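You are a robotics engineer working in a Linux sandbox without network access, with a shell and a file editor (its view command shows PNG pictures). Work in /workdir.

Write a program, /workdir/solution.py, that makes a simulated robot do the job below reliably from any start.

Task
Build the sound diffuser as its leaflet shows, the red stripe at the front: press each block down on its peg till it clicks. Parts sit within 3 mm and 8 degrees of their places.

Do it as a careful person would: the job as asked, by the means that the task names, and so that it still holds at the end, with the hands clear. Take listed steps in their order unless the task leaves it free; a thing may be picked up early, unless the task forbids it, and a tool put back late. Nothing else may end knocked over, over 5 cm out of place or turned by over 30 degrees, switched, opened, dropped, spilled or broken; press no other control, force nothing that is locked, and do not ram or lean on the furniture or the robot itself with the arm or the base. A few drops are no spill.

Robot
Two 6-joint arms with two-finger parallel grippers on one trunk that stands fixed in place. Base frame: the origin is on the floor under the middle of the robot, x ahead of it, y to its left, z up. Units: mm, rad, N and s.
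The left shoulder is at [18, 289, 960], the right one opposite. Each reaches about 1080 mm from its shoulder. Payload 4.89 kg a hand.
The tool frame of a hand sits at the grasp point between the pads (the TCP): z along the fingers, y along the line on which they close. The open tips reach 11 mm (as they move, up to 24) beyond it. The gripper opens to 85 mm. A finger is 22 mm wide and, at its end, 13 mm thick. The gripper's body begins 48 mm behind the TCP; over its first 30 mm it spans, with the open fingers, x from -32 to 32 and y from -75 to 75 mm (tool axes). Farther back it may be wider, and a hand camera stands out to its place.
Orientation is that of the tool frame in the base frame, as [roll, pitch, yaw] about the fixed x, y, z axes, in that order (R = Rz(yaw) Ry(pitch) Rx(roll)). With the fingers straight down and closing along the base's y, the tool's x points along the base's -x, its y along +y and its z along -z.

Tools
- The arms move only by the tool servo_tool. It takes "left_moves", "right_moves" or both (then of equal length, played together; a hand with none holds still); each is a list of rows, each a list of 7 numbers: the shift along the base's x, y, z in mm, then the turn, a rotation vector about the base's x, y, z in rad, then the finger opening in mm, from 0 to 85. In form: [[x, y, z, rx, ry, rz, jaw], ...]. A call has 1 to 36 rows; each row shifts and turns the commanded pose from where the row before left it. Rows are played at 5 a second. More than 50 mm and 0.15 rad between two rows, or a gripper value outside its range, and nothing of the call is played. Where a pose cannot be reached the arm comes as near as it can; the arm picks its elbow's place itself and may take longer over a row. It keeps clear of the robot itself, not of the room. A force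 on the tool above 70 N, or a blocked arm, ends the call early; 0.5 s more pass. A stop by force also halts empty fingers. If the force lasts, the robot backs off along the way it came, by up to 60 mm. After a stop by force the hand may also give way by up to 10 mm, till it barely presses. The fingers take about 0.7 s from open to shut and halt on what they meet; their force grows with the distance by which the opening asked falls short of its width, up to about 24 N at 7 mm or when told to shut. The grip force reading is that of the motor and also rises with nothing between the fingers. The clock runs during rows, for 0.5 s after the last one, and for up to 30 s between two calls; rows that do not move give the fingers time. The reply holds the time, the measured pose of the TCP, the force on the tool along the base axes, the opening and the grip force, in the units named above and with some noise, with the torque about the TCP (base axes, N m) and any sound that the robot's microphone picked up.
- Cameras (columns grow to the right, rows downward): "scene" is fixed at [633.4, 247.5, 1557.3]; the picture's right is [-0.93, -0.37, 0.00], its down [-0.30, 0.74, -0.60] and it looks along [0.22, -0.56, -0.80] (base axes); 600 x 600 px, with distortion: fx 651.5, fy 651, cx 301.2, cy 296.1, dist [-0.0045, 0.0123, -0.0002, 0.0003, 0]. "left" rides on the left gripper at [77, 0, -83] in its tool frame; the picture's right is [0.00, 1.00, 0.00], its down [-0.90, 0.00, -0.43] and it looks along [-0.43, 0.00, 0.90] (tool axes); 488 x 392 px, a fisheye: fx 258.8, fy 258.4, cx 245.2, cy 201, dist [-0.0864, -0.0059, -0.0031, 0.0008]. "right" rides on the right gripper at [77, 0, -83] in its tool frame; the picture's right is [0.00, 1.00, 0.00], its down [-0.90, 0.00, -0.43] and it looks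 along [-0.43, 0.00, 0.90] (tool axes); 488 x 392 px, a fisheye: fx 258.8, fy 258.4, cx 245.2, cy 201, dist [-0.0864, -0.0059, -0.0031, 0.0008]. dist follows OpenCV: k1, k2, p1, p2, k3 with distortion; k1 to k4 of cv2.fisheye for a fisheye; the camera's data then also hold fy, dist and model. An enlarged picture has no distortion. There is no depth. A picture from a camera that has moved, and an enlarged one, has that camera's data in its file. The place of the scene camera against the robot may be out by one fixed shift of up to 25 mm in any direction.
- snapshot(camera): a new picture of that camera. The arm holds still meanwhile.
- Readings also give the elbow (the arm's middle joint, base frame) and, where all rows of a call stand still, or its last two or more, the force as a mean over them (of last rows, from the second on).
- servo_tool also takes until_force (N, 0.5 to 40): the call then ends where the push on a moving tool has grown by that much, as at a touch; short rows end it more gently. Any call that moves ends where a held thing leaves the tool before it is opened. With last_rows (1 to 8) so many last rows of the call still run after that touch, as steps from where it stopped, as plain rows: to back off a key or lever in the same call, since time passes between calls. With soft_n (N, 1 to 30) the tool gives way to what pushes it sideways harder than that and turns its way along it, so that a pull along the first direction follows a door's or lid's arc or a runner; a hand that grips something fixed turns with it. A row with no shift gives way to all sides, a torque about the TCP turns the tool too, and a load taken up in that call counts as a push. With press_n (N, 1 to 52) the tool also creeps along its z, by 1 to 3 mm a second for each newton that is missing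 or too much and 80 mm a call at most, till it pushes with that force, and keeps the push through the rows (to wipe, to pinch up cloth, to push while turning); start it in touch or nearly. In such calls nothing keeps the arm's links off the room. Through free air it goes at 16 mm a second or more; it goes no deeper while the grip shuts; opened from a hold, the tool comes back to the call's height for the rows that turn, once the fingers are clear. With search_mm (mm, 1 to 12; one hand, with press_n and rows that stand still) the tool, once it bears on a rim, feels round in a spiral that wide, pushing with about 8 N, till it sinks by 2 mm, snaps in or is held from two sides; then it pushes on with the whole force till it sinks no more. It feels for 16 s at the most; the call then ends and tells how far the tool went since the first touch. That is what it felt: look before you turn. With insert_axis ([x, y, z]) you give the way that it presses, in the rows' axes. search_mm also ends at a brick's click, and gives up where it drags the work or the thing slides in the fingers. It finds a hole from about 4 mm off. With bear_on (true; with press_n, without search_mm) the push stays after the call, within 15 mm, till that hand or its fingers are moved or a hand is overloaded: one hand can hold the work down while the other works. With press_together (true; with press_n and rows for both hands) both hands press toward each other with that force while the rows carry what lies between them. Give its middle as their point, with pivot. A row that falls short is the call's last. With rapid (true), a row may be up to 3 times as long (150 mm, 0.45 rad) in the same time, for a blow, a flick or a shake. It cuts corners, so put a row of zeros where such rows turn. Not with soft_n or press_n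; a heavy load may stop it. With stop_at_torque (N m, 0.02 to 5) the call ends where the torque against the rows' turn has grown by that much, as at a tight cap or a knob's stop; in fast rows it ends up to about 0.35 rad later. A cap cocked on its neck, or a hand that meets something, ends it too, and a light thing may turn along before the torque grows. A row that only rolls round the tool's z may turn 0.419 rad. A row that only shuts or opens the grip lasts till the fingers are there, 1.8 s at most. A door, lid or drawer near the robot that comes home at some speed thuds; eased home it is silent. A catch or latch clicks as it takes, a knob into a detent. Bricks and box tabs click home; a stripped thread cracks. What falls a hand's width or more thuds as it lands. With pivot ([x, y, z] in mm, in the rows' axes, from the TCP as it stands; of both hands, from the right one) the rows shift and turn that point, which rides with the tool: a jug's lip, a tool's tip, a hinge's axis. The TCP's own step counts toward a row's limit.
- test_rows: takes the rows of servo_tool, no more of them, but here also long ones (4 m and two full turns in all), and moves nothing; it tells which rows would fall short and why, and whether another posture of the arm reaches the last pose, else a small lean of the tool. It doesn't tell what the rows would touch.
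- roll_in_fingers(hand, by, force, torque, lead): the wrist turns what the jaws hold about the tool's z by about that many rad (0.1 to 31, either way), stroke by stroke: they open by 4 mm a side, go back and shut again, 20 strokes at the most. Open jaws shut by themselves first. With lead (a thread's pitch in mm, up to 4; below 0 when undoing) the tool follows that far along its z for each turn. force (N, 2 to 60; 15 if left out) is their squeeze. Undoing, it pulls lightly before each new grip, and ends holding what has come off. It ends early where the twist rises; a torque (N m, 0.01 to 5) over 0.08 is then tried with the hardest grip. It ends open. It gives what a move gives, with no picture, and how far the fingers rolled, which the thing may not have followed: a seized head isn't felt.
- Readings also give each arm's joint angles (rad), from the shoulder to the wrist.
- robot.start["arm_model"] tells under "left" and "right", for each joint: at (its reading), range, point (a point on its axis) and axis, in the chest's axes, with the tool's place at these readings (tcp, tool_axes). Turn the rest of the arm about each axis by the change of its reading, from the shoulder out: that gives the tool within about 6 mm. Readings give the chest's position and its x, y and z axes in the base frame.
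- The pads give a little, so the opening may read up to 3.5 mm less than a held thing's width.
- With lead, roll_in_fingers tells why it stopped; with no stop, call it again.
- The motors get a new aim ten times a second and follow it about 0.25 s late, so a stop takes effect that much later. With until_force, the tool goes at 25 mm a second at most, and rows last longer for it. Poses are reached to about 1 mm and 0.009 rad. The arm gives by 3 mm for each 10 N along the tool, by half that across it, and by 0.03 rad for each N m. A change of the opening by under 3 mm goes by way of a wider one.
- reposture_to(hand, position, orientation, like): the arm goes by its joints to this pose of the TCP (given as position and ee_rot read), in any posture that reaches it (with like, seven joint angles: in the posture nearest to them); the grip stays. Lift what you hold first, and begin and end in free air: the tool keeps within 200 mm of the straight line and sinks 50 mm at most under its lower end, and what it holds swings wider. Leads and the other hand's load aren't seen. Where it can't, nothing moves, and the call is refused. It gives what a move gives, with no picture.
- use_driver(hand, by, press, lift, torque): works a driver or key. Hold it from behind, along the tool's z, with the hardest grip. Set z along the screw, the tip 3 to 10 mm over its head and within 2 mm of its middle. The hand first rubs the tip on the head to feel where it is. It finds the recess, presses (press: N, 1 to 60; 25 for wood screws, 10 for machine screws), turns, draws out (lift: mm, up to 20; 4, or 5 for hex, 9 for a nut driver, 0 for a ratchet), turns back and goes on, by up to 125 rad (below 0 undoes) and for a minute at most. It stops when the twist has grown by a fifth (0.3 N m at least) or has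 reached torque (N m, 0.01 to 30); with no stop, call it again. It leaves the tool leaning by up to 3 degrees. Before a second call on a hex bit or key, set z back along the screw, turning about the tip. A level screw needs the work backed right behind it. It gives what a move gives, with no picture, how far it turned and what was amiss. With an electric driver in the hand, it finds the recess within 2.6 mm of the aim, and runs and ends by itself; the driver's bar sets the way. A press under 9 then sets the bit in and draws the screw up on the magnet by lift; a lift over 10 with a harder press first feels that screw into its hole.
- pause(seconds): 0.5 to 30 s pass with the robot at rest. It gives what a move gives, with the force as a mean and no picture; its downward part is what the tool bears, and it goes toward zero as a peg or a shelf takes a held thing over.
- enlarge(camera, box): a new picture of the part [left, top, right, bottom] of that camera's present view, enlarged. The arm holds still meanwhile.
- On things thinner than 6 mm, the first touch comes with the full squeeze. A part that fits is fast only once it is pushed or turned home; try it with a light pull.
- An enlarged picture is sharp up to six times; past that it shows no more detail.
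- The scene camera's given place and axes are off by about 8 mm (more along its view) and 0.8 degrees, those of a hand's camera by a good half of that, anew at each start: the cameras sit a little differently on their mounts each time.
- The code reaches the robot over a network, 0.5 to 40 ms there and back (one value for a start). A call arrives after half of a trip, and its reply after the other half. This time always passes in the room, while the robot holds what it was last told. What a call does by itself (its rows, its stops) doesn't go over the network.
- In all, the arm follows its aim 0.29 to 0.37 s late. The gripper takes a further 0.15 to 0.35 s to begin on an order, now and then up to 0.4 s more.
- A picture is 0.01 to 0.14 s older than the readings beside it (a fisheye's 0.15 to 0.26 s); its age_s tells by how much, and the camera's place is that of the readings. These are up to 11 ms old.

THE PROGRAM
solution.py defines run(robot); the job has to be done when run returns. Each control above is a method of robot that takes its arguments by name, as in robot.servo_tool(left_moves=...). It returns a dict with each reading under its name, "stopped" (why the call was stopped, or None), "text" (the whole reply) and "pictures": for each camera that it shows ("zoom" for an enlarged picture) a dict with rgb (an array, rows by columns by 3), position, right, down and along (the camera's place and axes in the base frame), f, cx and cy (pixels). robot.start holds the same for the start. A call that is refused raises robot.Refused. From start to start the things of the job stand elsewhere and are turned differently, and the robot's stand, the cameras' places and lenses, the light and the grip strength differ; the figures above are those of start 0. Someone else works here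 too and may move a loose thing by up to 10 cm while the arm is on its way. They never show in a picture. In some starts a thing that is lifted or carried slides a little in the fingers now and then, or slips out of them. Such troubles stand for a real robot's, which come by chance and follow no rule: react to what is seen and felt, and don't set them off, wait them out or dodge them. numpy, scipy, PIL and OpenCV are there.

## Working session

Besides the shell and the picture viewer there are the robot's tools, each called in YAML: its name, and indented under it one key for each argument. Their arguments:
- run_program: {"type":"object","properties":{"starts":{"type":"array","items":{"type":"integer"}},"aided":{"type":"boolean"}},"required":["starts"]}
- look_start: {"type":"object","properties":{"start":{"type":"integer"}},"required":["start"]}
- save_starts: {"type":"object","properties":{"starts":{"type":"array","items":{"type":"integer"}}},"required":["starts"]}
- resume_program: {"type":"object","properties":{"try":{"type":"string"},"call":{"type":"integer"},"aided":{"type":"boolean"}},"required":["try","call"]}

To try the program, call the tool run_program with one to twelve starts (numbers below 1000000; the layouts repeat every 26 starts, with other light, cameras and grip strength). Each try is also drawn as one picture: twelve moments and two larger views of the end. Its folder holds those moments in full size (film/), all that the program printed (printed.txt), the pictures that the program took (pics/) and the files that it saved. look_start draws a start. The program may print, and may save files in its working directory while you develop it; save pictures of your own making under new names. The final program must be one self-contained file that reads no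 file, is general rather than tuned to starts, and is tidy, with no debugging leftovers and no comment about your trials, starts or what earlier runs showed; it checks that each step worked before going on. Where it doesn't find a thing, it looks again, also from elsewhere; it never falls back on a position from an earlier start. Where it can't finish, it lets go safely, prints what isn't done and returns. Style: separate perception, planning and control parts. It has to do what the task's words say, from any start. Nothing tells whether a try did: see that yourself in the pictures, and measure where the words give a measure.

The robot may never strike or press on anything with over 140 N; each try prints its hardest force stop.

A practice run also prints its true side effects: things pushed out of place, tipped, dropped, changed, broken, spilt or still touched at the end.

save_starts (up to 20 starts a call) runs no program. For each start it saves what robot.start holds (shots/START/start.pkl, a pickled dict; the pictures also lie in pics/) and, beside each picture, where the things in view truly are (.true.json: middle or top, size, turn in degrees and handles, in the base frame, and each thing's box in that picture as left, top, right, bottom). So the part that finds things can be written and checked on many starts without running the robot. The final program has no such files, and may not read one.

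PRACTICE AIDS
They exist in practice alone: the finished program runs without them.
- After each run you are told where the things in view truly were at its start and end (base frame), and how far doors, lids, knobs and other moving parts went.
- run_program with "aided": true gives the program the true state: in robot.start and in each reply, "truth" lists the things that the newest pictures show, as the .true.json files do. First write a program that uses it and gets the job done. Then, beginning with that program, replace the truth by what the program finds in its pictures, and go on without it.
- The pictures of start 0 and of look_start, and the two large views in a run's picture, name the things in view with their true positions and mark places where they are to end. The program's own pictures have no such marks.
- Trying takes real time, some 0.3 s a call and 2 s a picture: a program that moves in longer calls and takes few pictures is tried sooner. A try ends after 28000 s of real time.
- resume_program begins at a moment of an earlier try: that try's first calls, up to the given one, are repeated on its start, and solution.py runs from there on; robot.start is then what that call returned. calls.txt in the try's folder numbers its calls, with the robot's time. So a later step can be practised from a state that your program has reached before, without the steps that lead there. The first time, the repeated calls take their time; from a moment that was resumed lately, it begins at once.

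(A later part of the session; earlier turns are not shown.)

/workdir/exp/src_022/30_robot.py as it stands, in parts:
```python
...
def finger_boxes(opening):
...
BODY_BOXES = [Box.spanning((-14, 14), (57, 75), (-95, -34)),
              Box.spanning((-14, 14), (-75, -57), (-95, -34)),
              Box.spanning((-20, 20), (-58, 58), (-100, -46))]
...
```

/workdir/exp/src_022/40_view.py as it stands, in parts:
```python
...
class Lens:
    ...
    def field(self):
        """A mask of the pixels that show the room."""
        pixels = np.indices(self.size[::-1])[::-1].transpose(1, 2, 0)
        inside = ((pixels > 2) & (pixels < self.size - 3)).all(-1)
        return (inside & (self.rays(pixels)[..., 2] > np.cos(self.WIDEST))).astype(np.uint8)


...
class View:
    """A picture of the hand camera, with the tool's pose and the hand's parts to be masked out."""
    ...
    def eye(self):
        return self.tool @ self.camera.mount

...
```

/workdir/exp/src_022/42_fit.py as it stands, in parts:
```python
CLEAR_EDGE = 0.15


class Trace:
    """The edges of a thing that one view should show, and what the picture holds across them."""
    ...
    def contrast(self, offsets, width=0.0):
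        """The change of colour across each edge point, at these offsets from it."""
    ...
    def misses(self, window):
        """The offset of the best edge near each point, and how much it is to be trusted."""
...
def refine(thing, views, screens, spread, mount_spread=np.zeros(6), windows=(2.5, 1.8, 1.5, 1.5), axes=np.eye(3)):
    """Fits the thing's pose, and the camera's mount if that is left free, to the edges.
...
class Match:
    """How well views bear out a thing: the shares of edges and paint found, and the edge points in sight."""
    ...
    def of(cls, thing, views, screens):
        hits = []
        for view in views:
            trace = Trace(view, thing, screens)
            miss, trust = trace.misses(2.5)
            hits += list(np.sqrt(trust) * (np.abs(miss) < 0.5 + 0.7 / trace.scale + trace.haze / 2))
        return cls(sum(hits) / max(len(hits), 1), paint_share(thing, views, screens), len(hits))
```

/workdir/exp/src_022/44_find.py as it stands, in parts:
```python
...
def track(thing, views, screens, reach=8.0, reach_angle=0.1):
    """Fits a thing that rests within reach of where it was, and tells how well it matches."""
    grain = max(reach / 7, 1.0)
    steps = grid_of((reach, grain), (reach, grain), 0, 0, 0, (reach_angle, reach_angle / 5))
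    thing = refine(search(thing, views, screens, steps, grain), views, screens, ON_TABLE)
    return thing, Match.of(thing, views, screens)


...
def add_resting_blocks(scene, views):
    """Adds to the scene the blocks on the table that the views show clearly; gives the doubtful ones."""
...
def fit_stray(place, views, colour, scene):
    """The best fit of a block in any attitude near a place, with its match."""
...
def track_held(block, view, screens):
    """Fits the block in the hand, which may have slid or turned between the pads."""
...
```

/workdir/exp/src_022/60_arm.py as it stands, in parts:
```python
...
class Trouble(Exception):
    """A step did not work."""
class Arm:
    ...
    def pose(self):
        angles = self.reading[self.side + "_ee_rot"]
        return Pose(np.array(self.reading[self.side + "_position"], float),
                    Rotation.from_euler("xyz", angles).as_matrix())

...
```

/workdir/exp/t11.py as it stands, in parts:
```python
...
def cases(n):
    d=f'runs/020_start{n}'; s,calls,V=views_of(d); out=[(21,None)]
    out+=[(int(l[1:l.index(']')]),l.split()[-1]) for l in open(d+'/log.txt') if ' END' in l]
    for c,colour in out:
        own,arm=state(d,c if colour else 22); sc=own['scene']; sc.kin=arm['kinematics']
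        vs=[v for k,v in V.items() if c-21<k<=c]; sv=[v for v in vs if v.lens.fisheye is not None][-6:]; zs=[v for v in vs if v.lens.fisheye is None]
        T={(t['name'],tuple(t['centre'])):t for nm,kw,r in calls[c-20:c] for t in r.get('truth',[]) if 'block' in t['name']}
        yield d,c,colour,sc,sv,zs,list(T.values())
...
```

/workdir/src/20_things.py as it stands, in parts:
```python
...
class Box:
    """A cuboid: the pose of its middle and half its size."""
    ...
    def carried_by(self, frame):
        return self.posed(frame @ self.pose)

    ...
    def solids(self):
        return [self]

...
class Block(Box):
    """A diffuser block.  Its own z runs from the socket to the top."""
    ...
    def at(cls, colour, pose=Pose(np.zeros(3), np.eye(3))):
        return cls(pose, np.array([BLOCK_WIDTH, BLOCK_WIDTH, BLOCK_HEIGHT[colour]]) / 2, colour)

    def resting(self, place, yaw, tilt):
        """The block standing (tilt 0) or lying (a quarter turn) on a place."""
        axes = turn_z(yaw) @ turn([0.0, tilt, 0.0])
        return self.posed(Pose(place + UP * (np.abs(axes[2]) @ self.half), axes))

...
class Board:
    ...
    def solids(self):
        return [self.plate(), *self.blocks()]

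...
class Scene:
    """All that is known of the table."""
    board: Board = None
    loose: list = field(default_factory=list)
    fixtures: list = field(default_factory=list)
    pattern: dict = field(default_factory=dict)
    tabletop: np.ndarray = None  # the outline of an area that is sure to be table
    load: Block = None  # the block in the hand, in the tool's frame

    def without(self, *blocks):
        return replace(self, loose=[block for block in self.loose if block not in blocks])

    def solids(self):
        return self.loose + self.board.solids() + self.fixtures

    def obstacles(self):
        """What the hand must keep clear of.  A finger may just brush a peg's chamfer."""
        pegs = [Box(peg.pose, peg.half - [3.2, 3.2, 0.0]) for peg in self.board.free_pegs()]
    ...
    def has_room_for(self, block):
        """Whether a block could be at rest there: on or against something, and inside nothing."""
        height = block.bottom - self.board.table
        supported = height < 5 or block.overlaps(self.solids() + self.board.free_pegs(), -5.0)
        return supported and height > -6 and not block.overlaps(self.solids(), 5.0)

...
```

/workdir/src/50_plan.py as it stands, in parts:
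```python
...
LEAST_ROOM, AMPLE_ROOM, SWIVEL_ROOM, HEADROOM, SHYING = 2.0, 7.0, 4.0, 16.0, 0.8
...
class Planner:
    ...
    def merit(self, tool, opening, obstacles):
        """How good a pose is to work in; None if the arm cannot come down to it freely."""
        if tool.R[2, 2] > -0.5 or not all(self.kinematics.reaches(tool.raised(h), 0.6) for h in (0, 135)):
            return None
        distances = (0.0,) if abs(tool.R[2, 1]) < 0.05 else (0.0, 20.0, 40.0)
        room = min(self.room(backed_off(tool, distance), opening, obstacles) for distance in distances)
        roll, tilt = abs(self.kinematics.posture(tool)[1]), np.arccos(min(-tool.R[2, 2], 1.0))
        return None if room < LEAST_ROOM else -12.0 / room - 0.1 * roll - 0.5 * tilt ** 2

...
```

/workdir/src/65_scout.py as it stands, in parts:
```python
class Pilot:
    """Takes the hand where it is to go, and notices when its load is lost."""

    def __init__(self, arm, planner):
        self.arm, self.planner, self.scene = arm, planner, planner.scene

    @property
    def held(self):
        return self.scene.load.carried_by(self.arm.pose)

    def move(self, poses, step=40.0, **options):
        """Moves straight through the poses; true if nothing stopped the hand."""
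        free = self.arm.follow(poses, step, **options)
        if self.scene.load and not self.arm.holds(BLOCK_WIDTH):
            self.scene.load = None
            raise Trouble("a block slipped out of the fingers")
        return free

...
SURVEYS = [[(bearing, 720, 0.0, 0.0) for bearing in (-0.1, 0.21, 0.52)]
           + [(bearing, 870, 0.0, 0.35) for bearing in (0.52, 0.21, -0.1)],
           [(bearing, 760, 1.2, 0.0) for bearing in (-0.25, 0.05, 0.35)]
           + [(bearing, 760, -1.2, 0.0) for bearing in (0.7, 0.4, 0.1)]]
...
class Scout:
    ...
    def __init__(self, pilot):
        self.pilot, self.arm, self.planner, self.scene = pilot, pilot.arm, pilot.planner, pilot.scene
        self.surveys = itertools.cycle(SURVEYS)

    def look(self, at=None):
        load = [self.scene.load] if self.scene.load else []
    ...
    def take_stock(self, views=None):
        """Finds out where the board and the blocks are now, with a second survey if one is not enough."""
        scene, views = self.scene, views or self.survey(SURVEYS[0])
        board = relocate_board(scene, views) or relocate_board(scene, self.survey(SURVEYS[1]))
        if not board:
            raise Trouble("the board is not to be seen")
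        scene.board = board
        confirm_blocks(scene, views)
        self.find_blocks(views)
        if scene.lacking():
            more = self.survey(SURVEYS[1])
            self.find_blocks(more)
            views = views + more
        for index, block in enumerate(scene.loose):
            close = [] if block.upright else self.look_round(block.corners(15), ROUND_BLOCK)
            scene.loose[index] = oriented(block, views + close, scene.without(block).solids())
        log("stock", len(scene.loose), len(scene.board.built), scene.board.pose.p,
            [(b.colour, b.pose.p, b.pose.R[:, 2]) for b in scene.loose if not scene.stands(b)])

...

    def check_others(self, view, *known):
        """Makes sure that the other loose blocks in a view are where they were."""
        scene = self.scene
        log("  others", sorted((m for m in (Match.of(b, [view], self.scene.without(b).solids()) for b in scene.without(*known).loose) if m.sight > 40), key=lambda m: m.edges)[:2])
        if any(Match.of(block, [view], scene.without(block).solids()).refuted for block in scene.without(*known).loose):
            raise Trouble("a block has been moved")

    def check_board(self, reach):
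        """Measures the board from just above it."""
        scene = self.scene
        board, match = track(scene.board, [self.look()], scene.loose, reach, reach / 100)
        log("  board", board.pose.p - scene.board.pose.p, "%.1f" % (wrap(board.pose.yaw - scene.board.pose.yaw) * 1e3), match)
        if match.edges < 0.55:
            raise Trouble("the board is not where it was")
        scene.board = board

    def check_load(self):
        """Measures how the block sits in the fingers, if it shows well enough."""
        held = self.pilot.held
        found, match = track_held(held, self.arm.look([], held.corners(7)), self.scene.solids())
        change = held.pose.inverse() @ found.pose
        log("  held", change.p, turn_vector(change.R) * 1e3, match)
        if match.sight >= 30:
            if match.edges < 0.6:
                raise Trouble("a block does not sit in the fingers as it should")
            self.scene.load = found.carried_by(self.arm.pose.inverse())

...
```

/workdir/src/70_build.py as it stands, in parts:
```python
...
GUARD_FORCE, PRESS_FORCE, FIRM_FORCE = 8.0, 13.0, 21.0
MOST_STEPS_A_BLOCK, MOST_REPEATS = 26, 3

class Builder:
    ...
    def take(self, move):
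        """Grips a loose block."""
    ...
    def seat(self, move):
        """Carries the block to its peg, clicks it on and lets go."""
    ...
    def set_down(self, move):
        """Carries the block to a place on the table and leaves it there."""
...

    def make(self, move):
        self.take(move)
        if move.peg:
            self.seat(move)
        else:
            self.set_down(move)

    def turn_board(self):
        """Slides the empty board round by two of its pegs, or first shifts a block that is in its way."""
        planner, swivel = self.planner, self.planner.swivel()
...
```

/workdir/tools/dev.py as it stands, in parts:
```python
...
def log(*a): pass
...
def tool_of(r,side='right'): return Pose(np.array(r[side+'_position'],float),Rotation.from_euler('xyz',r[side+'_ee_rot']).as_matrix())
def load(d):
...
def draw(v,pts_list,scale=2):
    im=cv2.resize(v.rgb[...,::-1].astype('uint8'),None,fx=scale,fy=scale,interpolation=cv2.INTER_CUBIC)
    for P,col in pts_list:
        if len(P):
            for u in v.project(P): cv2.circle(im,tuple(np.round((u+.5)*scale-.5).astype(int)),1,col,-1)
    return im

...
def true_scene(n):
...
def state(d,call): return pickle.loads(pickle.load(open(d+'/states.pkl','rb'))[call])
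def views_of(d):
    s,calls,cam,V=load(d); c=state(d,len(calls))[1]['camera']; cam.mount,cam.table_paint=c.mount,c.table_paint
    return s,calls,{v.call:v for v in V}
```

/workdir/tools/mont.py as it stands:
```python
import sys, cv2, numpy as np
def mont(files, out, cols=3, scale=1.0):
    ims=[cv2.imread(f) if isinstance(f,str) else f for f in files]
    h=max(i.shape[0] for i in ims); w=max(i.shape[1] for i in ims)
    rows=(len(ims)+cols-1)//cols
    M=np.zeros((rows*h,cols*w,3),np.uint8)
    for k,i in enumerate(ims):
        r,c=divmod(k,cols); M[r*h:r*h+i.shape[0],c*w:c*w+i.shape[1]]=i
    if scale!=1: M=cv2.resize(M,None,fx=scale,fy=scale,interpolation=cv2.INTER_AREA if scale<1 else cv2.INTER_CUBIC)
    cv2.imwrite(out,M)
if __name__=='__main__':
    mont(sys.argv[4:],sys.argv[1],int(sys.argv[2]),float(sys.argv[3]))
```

View /workdir/view/a.png

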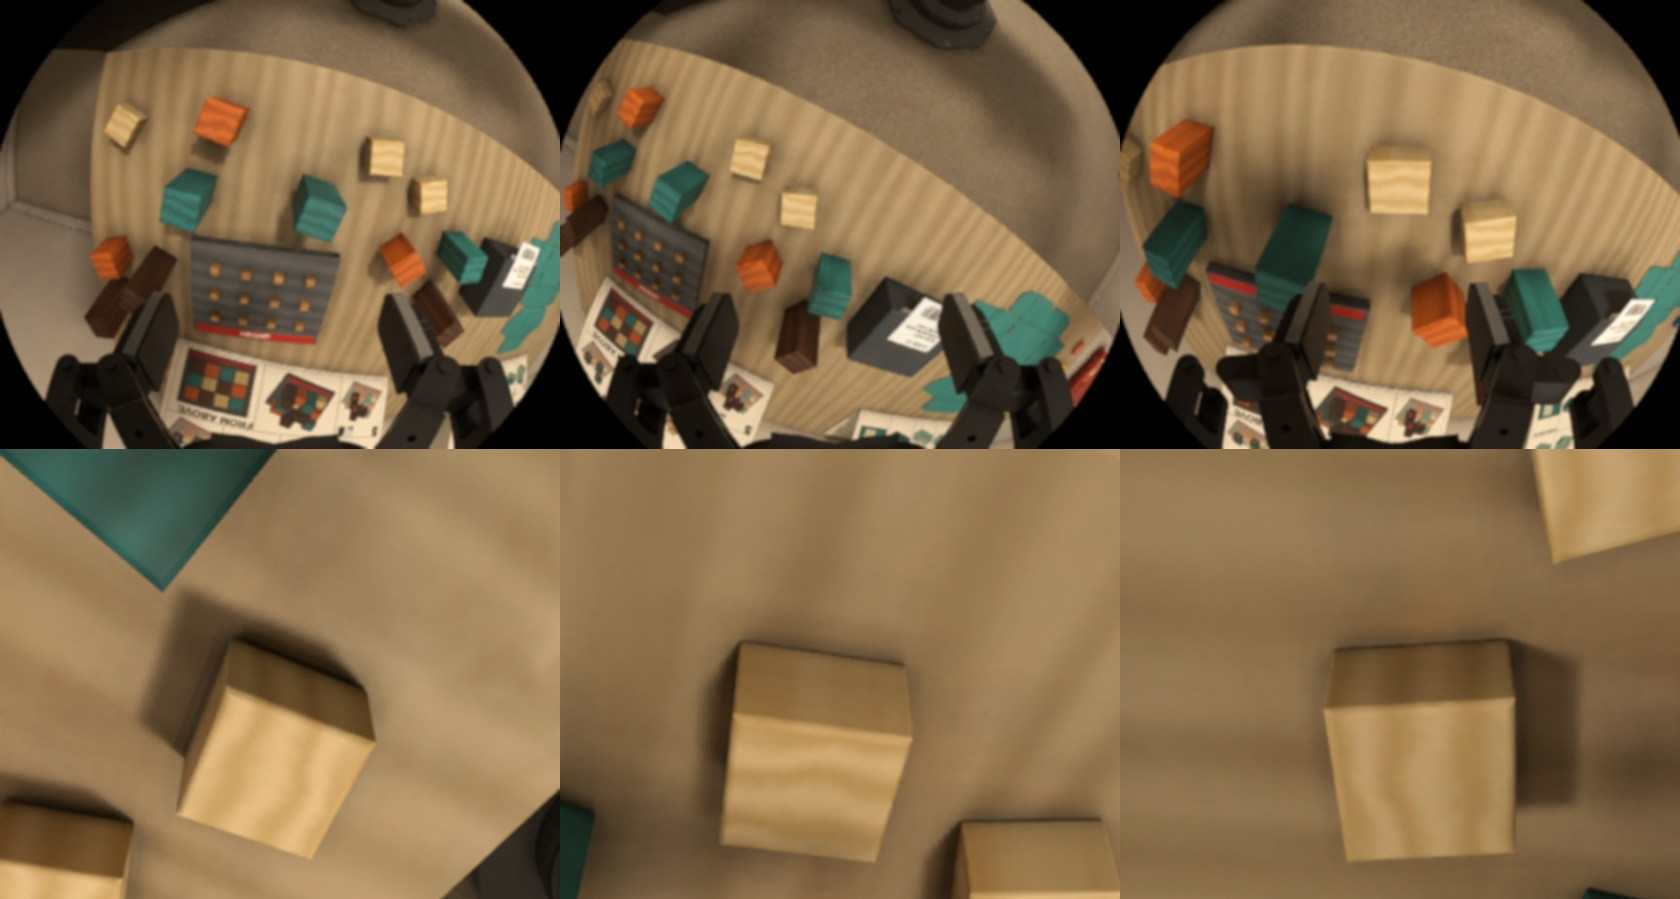

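```bash
cd /workdir; cat > exp/t22.py <<'E'
exec(open('/workdir/tools/dev.py').read())
d='runs/024_start31'; s,calls,V=views_of(d)
sc=state(d,83)[0]['scene']; b=[b for b in sc.loose if b.colour=='cream'][2]
for c in (23,25,27):
    v=V[c]; t=Trace(v,b,[]); m,tr=t.misses(2.5)
    f=refine(b,[v],[],np.array([2,2,2,.01,.01,.03]))
    print(c,'scale %.1f'%t.scale.mean(),'trust',np.percentile(np.sqrt(tr),[10,50,90]),'miss',np.percentile(np.abs(m),[10,50,90]),'alone',f.pose.p-b.pose.p,Match.of(f,[v],[]))
    for w in (0,1.,1.5): print('   w',w,np.percentile(t.contrast(np.linspace(-2.5,2.5,41),w).max(1),[10,50,90]))
f=refine(b,[V[23],V[25],V[27]],[],np.array([2,2,2,.01,.01,.03])); print(f.pose.p-b.pose.p,Match.of(f,[V[23],V[25],V[27]],[]))
import json
for n in range(26,38):
    d='runs/024_start%d'%n; s,calls=pickle.load(open(d+'/rec.pkl','rb')); st=state(d,len(calls)); print(n,'%.1f'%st[0]['scene'].board.pose.p[2],st[1]['camera'].mount.p,end=' | ')
E
python3 exp/t22.py
```

```text
23 scale 3.3 trust [1. 1. 1.] miss [0.12 0.5  1.  ] alone [-0.26 -0.76  0.74] M(0.91 0.99 99)
   w 0 [0.23 0.35 0.56]
   w 1.0 [0.34 0.56 0.82]
   w 1.5 [0.41 0.75 1.02]
25 scale 3.7 trust [1. 1. 1.] miss [0.12 0.38 0.9 ] alone [ 1.17  0.66 -0.27] M(0.99 1.00 99)
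   w 0 [0.18 0.32 0.95]
   w 1.0 [0.31 0.52 1.5 ]
   w 1.5 [0.37 0.63 1.89]
27 scale 4.0 trust [0.85 1.   1.  ] miss [0.12 0.88 1.16] alone [ 1.01 -0.18  1.18] M(0.93 1.00 78)
   w 0 [0.14 0.3  0.44]
   w 1.0 [0.22 0.49 0.77]
   w 1.5 [0.26 0.6  0.95]
[-0.26 -0.2   1.4 ] M(0.69 1.00 276)
26 758.5 [ 77.31   0.05 -86.26] | 27 757.3 [ 79.47  -2.95 -88.72] | 28 758.9 [ 77.36   3.86 -91.45] | 29 758.7 [ 74.46   3.27 -80.85] | 30 758.0 [ 77.43   1.79 -83.77] | 31 756.9 [ 77.96   2.54 -76.58] | 32 758.8 [ 77.64   1.46 -91.59] | 33 758.5 [ 71.24  -1.22 -78.34] | 34 759.4 [ 80.72   5.66 -95.13] | 35 758.8 [ 80.46  -0.43 -87.29] | 36 758.5 [ 78.7   -0.77 -84.37] | 37 758.1 [ 76.9    1.1  -89.39] | 
```

```bash
cd /workdir; for d in runs/02[1-4]_*; do grep -a "  close " $d/log.txt | sed "s#^#$(basename $d) #; s/  */ /g" ; done | awk '{k=$1" "$4" "int($5=="[" ? $6/20 : substr($5,2)/20); if(!(k in s)){s[k]=1; print}}' | cut -c1-110 | sort -t'M' -k2 | awk 'NR%1==0' | head -90
```

```text
021_start12 [294] close cream [1194.01 -185.89 755.11] 1.00 2 M(0.00 0.00 0)
021_start15 [320] close cream [1082.47 295.86 760.47] 0.00 1 M(0.00 0.00 0)
021_start15 [955] close cream [ 882.84 -468.12 749.89] 1.00 3 M(0.30 1.00 276)
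021_start11 [207] close orange [ 728.9 -204.12 828.45] 0.01 3 M(0.39 0.48 340)
021_start15 [670] close cream [1123.39 -392.08 769.71] -0.10 3 M(0.44 0.85 111)
021_start15 [226] close cream [1046.1 -106. 761.49] 0.46 3 M(0.45 0.95 189)
021_start15 [196] close cream [1033.13 -32.15 758.95] -0.62 3 M(0.50 0.84 161)
021_start15 [113] close cream [1073.97 -235.87 757.72] -0.04 3 M(0.54 0.97 133)
021_start15 [107] close cream [1104.89 -388.39 758.46] -0.15 3 M(0.62 0.76 181)
024_start31 [29] close cream [1112.84 258.11 779.16] -0.89 1 M(0.65 0.94 99)
021_start11 [231] close orange [ 805.13 -249.23 767.56] 1.00 3 M(0.67 0.84 133)
021_start15 [184] close cream [1165.27 342.45 783.34] -0.04 1 M(0.70 0.97 10)
024_start31 [27] close cream [ 720.63 -158.9 753.9 ] 1.00 3 M(0.70 1.00 276)
021_start15 [354] close cream [1140.23 314.72 766. ] 0.89 1 M(0.73 0.97 99)
022_start22 [33] close cream [668.22 -55.86 755.68] 1.00 3 M(0.76 1.00 255)
022_start22 [27] close cream [648.93 46.48 755.75] 1.00 3 M(0.80 1.00 276)
022_start22 [39] close brown [ 904.7 -449.53 793.18] 1.00 3 M(0.83 0.79 466)
021_start12 [300] close cream [1036.14 -324.86 760.11] 0.00 3 M(0.83 1.00 276)
024_start35 [27] close brown [ 848.12 -469.7 793.6 ] -1.00 3 M(0.84 0.86 449)
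021_start16 [148] close cream [773.39 -69.73 759.95] 0.00 3 M(0.84 1.00 276)
023_start14 [52] close cream [ 632.04 -459.16 755.41] 1.00 3 M(0.85 0.99 255)
023_start5 [27] close cream [ 720.5 -159.44 753.68] 1.00 3 M(0.85 1.00 276)
021_start12 [27] close brown [ 920.15 -578.38 792.61] 1.00 3 M(0.87 0.81 522)
023_start21 [27] close cream [ 630.45 -482.23 754.93] 1.00 3 M(0.87 0.99 255)
024_start34 [27] close brown [ 919.4 -509.49 793.86] 1.00 3 M(0.89 0.92 522)
024_start32 [27] close brown [ 964.57 -533.46 793.27] 1.00 3 M(0.92 0.92 476)
023_start8 [27] close brown [ 919.69 -509.24 792.58] 1.00 3 M(0.92 0.93 476)
023_start0 [27] close cream [ 776.84 -406.95 755.44] 1.00 3 M(0.93 0.90 266)
021_start12 [77] close cream [ 924.91 -304.64 778.27] -0.00 3 M(0.93 1.00 297)
022_start0 [27] close cream [ 776.83 -406.81 755.47] 1.00 3 M(0.94 0.90 266)
024_start31 [41] close brown [1002.45 -483.82 791.4 ] 1.00 3 M(0.94 0.96 476)
021_start12 [201] close cream [ 620.16 -239.31 755.11] 1.00 3 M(0.94 1.00 276)
022_start24 [195] close teal [861.29 15.59 759.95] 0.00 3 M(0.95 0.93 371)
021_start17 [27] close cream [ 751.58 -528.95 755.58] 1.00 3 M(0.97 0.92 276)
023_start5 [33] close brown [1002.46 -484.59 791.18] 1.00 3 M(0.97 0.95 476)
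022_start5 [27] close brown [1002.31 -484.11 791.61] 1.00 3 M(0.97 0.96 476)
```

```bash
cd /workdir; python3 - <<'E'
f='src/42_fit.py'; s=open(f).read()
a='''            miss, trust = trace.misses(2.5)
            hits +='''
b='''            miss, trust = trace.misses(2.5)
            # A view as a whole may be out by about a millimetre.
            weighted = trace.across.T * trust * (np.abs(miss) < VIEW_SLACK)
            miss -= trace.across @ np.linalg.solve(weighted @ trace.across + 3 * np.eye(3), weighted @ miss)
            hits +='''
assert a in s; s=s.replace(a,b).replace('CLEAR_EDGE = 0.15\n','CLEAR_EDGE, VIEW_SLACK = 0.15, 1.5\n'); open(f,'w').write(s)
E
cat > exp/t23.py <<'E'
exec(open('/workdir/tools/dev.py').read())
import re
seen=set(); cases=[]
for d in sorted(glob.glob('runs/02[1-4]_*')):
    for l in open(d+'/log.txt'):
        m=re.match(r'\[(\d+)\]   close (\w+) \[(.*?)\] (\S+) (\d) (M.*)',l)
        if m:
            p=np.array(m[3].split(),float); k=(d,m[2],int(p[0]/20))
            if k not in seen and float(m[6][2:6])<.88 and float(m[6][2:6])>.2: seen.add(k); cases.append((d,int(m[1]),m[2],p,float(m[4]),int(m[5]),m[6]))
part=int(sys.argv[1]); last=None
for d,c,col,p,up,n,M in cases[part*len(cases)//2:(part+1)*len(cases)//2]:
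    if d!=last: s,calls,V=views_of(d); last=d
    sc=state(d,c)[0]['scene']; vs=[V[k] for k in sorted(V) if k<=c][-n:]
    VIEW_SLACK=0.
    if abs(up)>.99 or abs(up)<.005:
        fits=[track(Block.at(col).resting(np.append(p[:2],sc.board.table),y,0 if abs(up)>.5 else np.pi/2),vs,sc.solids(),6.,.2) for y in np.arange(0,np.pi,.3)]
    else: fits=[]
    fits.append(fit_stray(p,vs,col,sc)); b,m0=max(fits,key=lambda f:f[1].merit)
    VIEW_SLACK=1.5
    print(d[5:],c,col,b.pose.p,n,M,m0,'->',Match.of(b,vs,sc.solids()),sc.has_room_for(b),flush=True)
E
(python3 exp/t23.py 0 > /tmp/a.txt 2>&1 & python3 exp/t23.py 1 > /tmp/b.txt 2>&1; wait); cat /tmp/a.txt /tmp/b.txt
```

```text
021_start11 207 orange [ 728.83 -195.63  827.91] 3 M(0.39 0.48 340) M(0.38 0.56 329) -> M(0.39 0.56 329) False
021_start11 231 orange [ 805.11 -249.23  767.56] 3 M(0.67 0.84 133) M(0.68 0.84 133) -> M(0.78 0.84 133) False
021_start12 27 brown [ 920.13 -578.33  793.12] 3 M(0.87 0.81 522) M(0.88 0.81 522) -> M(0.90 0.81 522) True
021_start12 300 cream [1036.15 -324.85  760.11] 3 M(0.83 1.00 276) M(0.84 1.00 276) -> M(0.84 1.00 276) Truebash:  6389 Killed                     python3 exp/t23.py 1 > /tmp/b.txt 2>&1
bash:  6388 Killed                     python3 exp/t23.py 0 > /tmp/a.txt 2>&1
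```

```bash
cd /workdir; free -m | head -2; cat >> tools/dev.py <<'E'
def views_before(d,c,n):
    s,calls=pickle.load(open(d+'/rec.pkl','rb')); cam=state(d,c)[1]['camera']; last=s; out=[]
    for i,(name,kw,r) in enumerate(calls[:c]):
        if isinstance(r,str): continue
        if 'right_position' in r: last=r
        if name in('snapshot','enlarge'): out.append((list(r['pictures'].values())[0],last))
    return [View(p,cam,tool_of(l),finger_boxes(l['right_opening'])+BODY_BOXES) for p,l in out[-n:]]
E
python3 - <<'E'
f='/workdir/exp/t23.py'; s=open(f).read()
s=s.replace("    if d!=last: s,calls,V=views_of(d); last=d\n","").replace("[V[k] for k in sorted(V) if k<=c][-n:]","views_before(d,c,n)").replace("cases[part*len(cases)//2:(part+1)*len(cases)//2]","cases[4:]")
open(f,'w').write(s)
E
timeout 570 python3 exp/t23.py 0
```

```text
               total        used        free      shared  buff/cache   available
Mem:            3987         359        3731          13          40        3627
021_start15 107 cream [1104.28 -405.38  794.6 ] 3 M(0.62 0.76 181) M(0.34 0.93 249) -> M(0.35 0.93 249) True
021_start15 113 cream [1073.9  -234.82  757.67] 3 M(0.54 0.97 133) M(0.54 0.97 133) -> M(0.57 0.97 133) False
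021_start15 184 cream [1201.36  331.2   766.85] 1 M(0.70 0.97 10) M(0.24 1.00 78) -> M(0.24 1.00 78) True
021_start15 196 cream [1031.81  -34.41  763.24] 3 M(0.50 0.84 161) M(0.45 0.80 173) -> M(0.47 0.80 173) True
021_start15 226 cream [1046.67 -107.45  761.29] 3 M(0.45 0.95 189) M(0.46 0.94 186) -> M(0.45 0.94 186) False
021_start15 354 cream [1136.34  322.45  768.02] 1 M(0.73 0.97 99) M(0.51 0.97 42) -> M(0.51 0.97 42) True
021_start15 670 cream [1108.54 -403.39  803.36] 3 M(0.44 0.85 111) M(0.33 0.93 252) -> M(0.33 0.93 252) True
021_start15 919 cream [1102.96 -396.69  758.43] 3 M(0.45 0.90 208) M(0.51 0.92 171) -> M(0.51 0.92 171) False
021_start15 955 cream [ 880.89 -463.39  766.1 ] 3 M(0.30 1.00 276) M(0.23 0.99 297) -> M(0.24 0.99 297) True
021_start16 148 cream [773.4  -69.72 759.95] 3 M(0.84 1.00 276) M(0.84 1.00 276) -> M(0.86 1.00 276) True
022_start22 27 cream [648.89  46.19 755.68] 3 M(0.80 1.00 276) M(0.71 1.00 276) -> M(0.93 1.00 276) True
022_start22 33 cream [668.07 -55.91 755.68] 3 M(0.76 1.00 255) M(0.80 1.00 255) -> M(0.89 1.00 255) True
022_start22 39 brown [ 904.78 -449.52  793.  ] 3 M(0.83 0.79 466) M(0.84 0.79 466) -> M(0.89 0.79 466) True
023_start14 52 cream [ 632.04 -459.17  755.41] 3 M(0.85 0.99 255) M(0.85 0.99 255) -> M(0.90 0.99 255) True
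023_start21 27 cream [ 630.27 -481.83  753.85] 3 M(0.87 0.99 255) M(0.76 0.99 276) -> M(0.93 0.99 276) True
023_start5 27 cream [ 720.28 -159.55  754.02] 3 M(0.85 1.00 276) M(0.89 1.00 276) -> M(0.90 1.00 276) True
024_start31 27 cream [ 719.95 -159.24  755.21] 3 M(0.70 1.00 276) M(0.74 1.00 276) -> M(0.84 1.00 276) True
024_start31 29 cream [1112.06  267.23  779.8 ] 1 M(0.65 0.94 99) M(0.61 0.91 75) -> M(0.65 0.91 75) False
024_start35 27 brown [ 848.11 -469.69  793.61] 3 M(0.84 0.86 449) M(0.84 0.86 449) -> M(0.89 0.86 449) True
```

```bash
cd /workdir; cat > exp/t24.py <<'E'
exec(open('/workdir/tools/dev.py').read())
d='runs/024_start28'; ims=[]
s,calls=pickle.load(open(d+'/rec.pkl','rb'))
for c in (87,89,91):
    st=state(d,c); sc=st[0]['scene']; r=[r for _,_,r in calls[:c] if 'right_position' in r][-1]
    v=View(calls[c-1][2]['pictures']['zoom'],st[1]['camera'],tool_of(r),[]); held=sc.load.carried_by(v.tool)
    f,m=track_held(held,v,sc.solids()); print(c,m)
    screens=sc.solids()+[Box(v.tool@b.pose,b.half+2.3) for b in finger_boxes(40.)]
    t=Trace(v,f,screens); mi,tr=t.misses(2.5); ok=np.abs(mi)<.5+.7/t.scale+t.haze/2; print(np.round(mi,1),np.round(np.sqrt(tr),1))
    ims.append(cv2.resize(draw(v,[(t.points[ok],(0,255,0)),(t.points[~ok],(0,0,255))],1),(520,520)))
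cv2.imwrite('view/a.png',np.hstack(ims))
E
python3 exp/t24.py | cut -c1-330; for n in $(seq 26 37); do echo $n $(grep -a "  held" runs/024_start$n/log.txt | grep -ao "M([0-9.]* [0-9.]* [0-9]*" | cut -c3- | sort -n | head -3 | tr '\n' ';'); done
```

```text
87 M(0.99 0.99 55)
[ 0.1  0.1  0.1  0.  -0.1 -0.1  0.   0.   0.  -0.4  0.2  0.   0.   0.  -0.4 -0.2 -0.4 -0.4  0.1  0.  -0.9 -1.1 -1.1 -1.1 -1.1 -1.1 -1.1 -1.1 -1.1 -1.1 -0.2  0.   0.   0.   0.   0.   0.   0.   0.
  0.   0.   0.   0.   0.   0.   0.   0.   0.   0.   0.   0.  -0.5  0.   0.   0. ] [1.  1.  1.  1.  1.  1.  1.  1.  1.  1.  1.  1.  1.  1.  1.  1.  1.  1.  1.  1.  1.  1.  1.  1.  1.  1.  1.  1.  1.  1.  1.  1.  1.  1.  1.  1.  1.  1.  1.  1.  1.  1.  1.  1.  1.  1.  1.  1.  1.
 1.  1.  0.5 1.  1.  1. ]
89 M(0.62 0.99 55)
[-0.9 -0.5  0.  -0.6 -0.9  0.   0.   0.   1.9  2.4  2.1  1.9  1.6  1.4  1.1  0.   0.  -0.9 -2.  -2.1 -2.  -2.  -2.  -2.1 -2.4 -2.1 -1.5 -1.5 -0.6 -0.1 -0.6 -0.6  0.1 -0.5 -0.6 -0.6  0.1 -0.6 -0.6
  0.   0.9  0.   0.   0.   0.   0.   0.   0.   0.   0.   0.   0.   0.   0.   0. ] [1. 1. 1. 1. 1. 1. 1. 1. 1. 1. 1. 1. 1. 1. 1. 1. 1. 1. 1. 1. 1. 1. 1. 1. 1. 1. 1. 1. 1. 1. 1. 1. 1. 1. 1. 1. 1. 1. 1. 1. 1. 1. 1. 1. 1. 1. 1. 1. 1. 1. 1. 1. 1. 1. 1.]
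91 M(0.78 1.00 55)
[ 0.1 -1.4  0.   1.1  1.   0.   0.   0.   0.   0.   0.   0.   0.   0.  -0.8 -0.8 -0.8 -1.  -1.6 -1.4 -0.6 -0.6 -0.6 -0.6 -2.1 -2.1 -2.1 -2.1  0.6  0.   0.   0.   0.   0.   0.   0.   0.   0.   0.
  0.   0.   0.   0.   0.  -2.   0.   0.   0.   1.   1.   1.   0.   0.   0.   0. ] [1. 1. 1. 1. 1. 1. 1. 1. 1. 1. 1. 1. 1. 1. 1. 1. 1. 1. 1. 1. 1. 1. 1. 1. 1. 1. 1. 1. 1. 1. 1. 1. 1. 1. 1. 1. 1. 1. 1. 1. 1. 1. 1. 1. 1. 1. 1. 1. 1. 1. 1. 1. 1. 1. 1.]
26 0.71 0.99 58;0.88 0.99 108;0.89 0.99 108;
27 0.91 0.99 23;0.94 1.00 58;0.95 0.94 106;
28 0.51 0.99 55;0.71 1.00 55;0.72 0.99 57;
29 0.92 1.00 74;0.94 0.96 109;0.94 1.00 92;
30 0.89 0.99 107;0.92 1.00 73;0.92 1.00 73;
31
32 0.88 0.99 58;0.93 0.95 106;0.93 0.99 108;
33 0.86 1.00 58;0.92 1.00 58;0.94 1.00 91;
34 0.64 1.00 59;0.73 1.00 58;0.79 1.00 58;
35 0.84 1.00 57;0.88 0.93 59;0.88 1.00 75;
36 0.80 1.00 59;0.84 1.00 59;0.87 1.00 59;
37 0.93 1.00 59;0.95 0.95 107;0.95 0.99 108;
```

View /workdir/view/a.png

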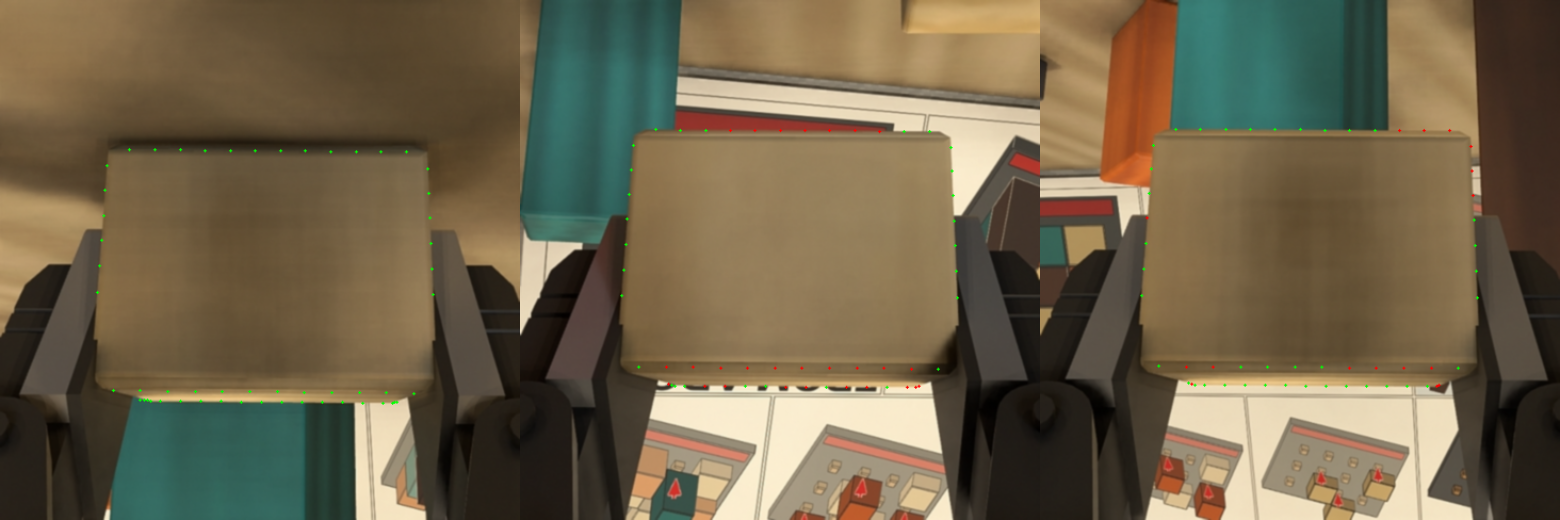

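```bash
cd /workdir; python3 - <<'E'
def sub(f,a,b):
    s=open(f).read(); assert s.count(a)==1,(f,a,s.count(a)); open(f,'w').write(s.replace(a,b))
sub('src/20_things.py','''    load: Block = None  # the block in the hand, in the tool's frame
''','''    load: Block = None  # the block in the hand, in the tool's frame
    tried: list = field(default_factory=list)  # the tool's poses in the moves that have just failed
''')
sub('src/20_things.py','''    @property
    def yaw(self):''','''    def near(self, other):
        return np.linalg.norm(self.p - other.p) < 8 and np.abs(self.R - other.R).max() < 0.1

    @property
    def yaw(self):''')
sub('src/50_plan.py','''        return None if room < LEAST_ROOM else -12.0 / room - 0.1 * roll - 0.5 * tilt ** 2''',
'''        failures = sum(map(tool.near, self.scene.tried))
        return None if room < LEAST_ROOM else -12.0 / room - 0.1 * roll - 0.5 * tilt ** 2 - 0.7 * failures''')
f='src/70_build.py'
sub(f,'MOST_STEPS_A_BLOCK, MOST_REPEATS = 26, 3','MOST_STEPS_A_BLOCK, MOST_REPEATS = 40, 6')
sub(f,'''    def make(self, move):
        self.take(move)
        if move.peg:
            self.seat(move)
        else:
            self.set_down(move)
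''','''    def make(self, move):
        self.scene.tried += [move.start @ move.grip, move.goal @ move.grip]
        self.take(move)
        if move.peg:
            self.seat(move)
        else:
            self.set_down(move)
        self.scene.tried = []
''')
f='src/65_scout.py'
sub(f,'''        self.surveys = itertools.cycle(SURVEYS)
''','''        self.surveys = itertools.cycle(SURVEYS)
        self.fresh = False  # whether the blocks have only just been surveyed
''')
sub(f,'''        log("stock", len''','''        self.fresh = True
        log("stock", len''')
s=open(f).read()
i=s.index('    def check_others(self'); j=s.index('    def check_board(self')
s=s[:i]+'''    def check_others(self, view, *known):
        """Makes sure that the other loose blocks in a view are where they were."""
        others, self.fresh = [] if self.fresh else self.scene.without(*known).loose, False
        log("  others", sorted((m for m in (Match.of(b, [view], self.scene.without(b).solids()) for b in others) if m.sight > 40), key=lambda m: m.edges)[:2])
        if any(Match.of(block, [view], self.scene.without(block).solids()).refuted for block in others):
            raise Trouble("a block has been moved")

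'''+s[j:]
s=s.replace('if match.edges < 0.6:','if match.edges < 0.5:')
open(f,'w').write(s)
E
tools/build.sh
cat > exp/t25.py <<'E'
exec(open('/workdir/tools/dev.py').read())
for d in sys.argv[1:]:
    n=int(d.split('start')[1]); vs=views_before(d,21,10)[:6]; st=state(d,23); sc=st[0]['scene']
    for v in vs: v.camera=st[1]['camera']
    T=true_scene(n%26)[1].loose; out=[]
    for VIEW_SLACK in (0.,1.5):
        sc.loose=[]; add_resting_blocks(sc,vs)
        err=[min(np.linalg.norm(b.pose.p-t.pose.p) for t in T if t.colour==b.colour) for b in sc.loose]
        out.append('%d err %.1f'%(len(sc.loose),max(err)))
    print(n,out,flush=True)
E
timeout 560 python3 exp/t25.py runs/024_start* runs/022_start{19,22}
```

```text
1976
26 ['12 err 1.2', '12 err 1.2']
27 ['12 err 1.2', '12 err 1.2']
28 ['12 err 1.4', '12 err 1.4']
29 ['12 err 1.2', '12 err 1.2']
30 ['12 err 1.2', '12 err 1.2']
31 ['10 err 1.6', '9 err 1.4']
32 ['11 err 1.1', '10 err 1.1']
33 ['12 err 1.5', '12 err 1.5']
34 ['11 err 2.1', '11 err 2.1']
35 ['11 err 1.5', '12 err 1.5']
36 ['12 err 1.5', '12 err 1.5']
37 ['12 err 1.1', '12 err 1.1']
19 ['12 err 1.5', '12 err 1.5']
22 ['9 err 1.6', '9 err 1.6']
```

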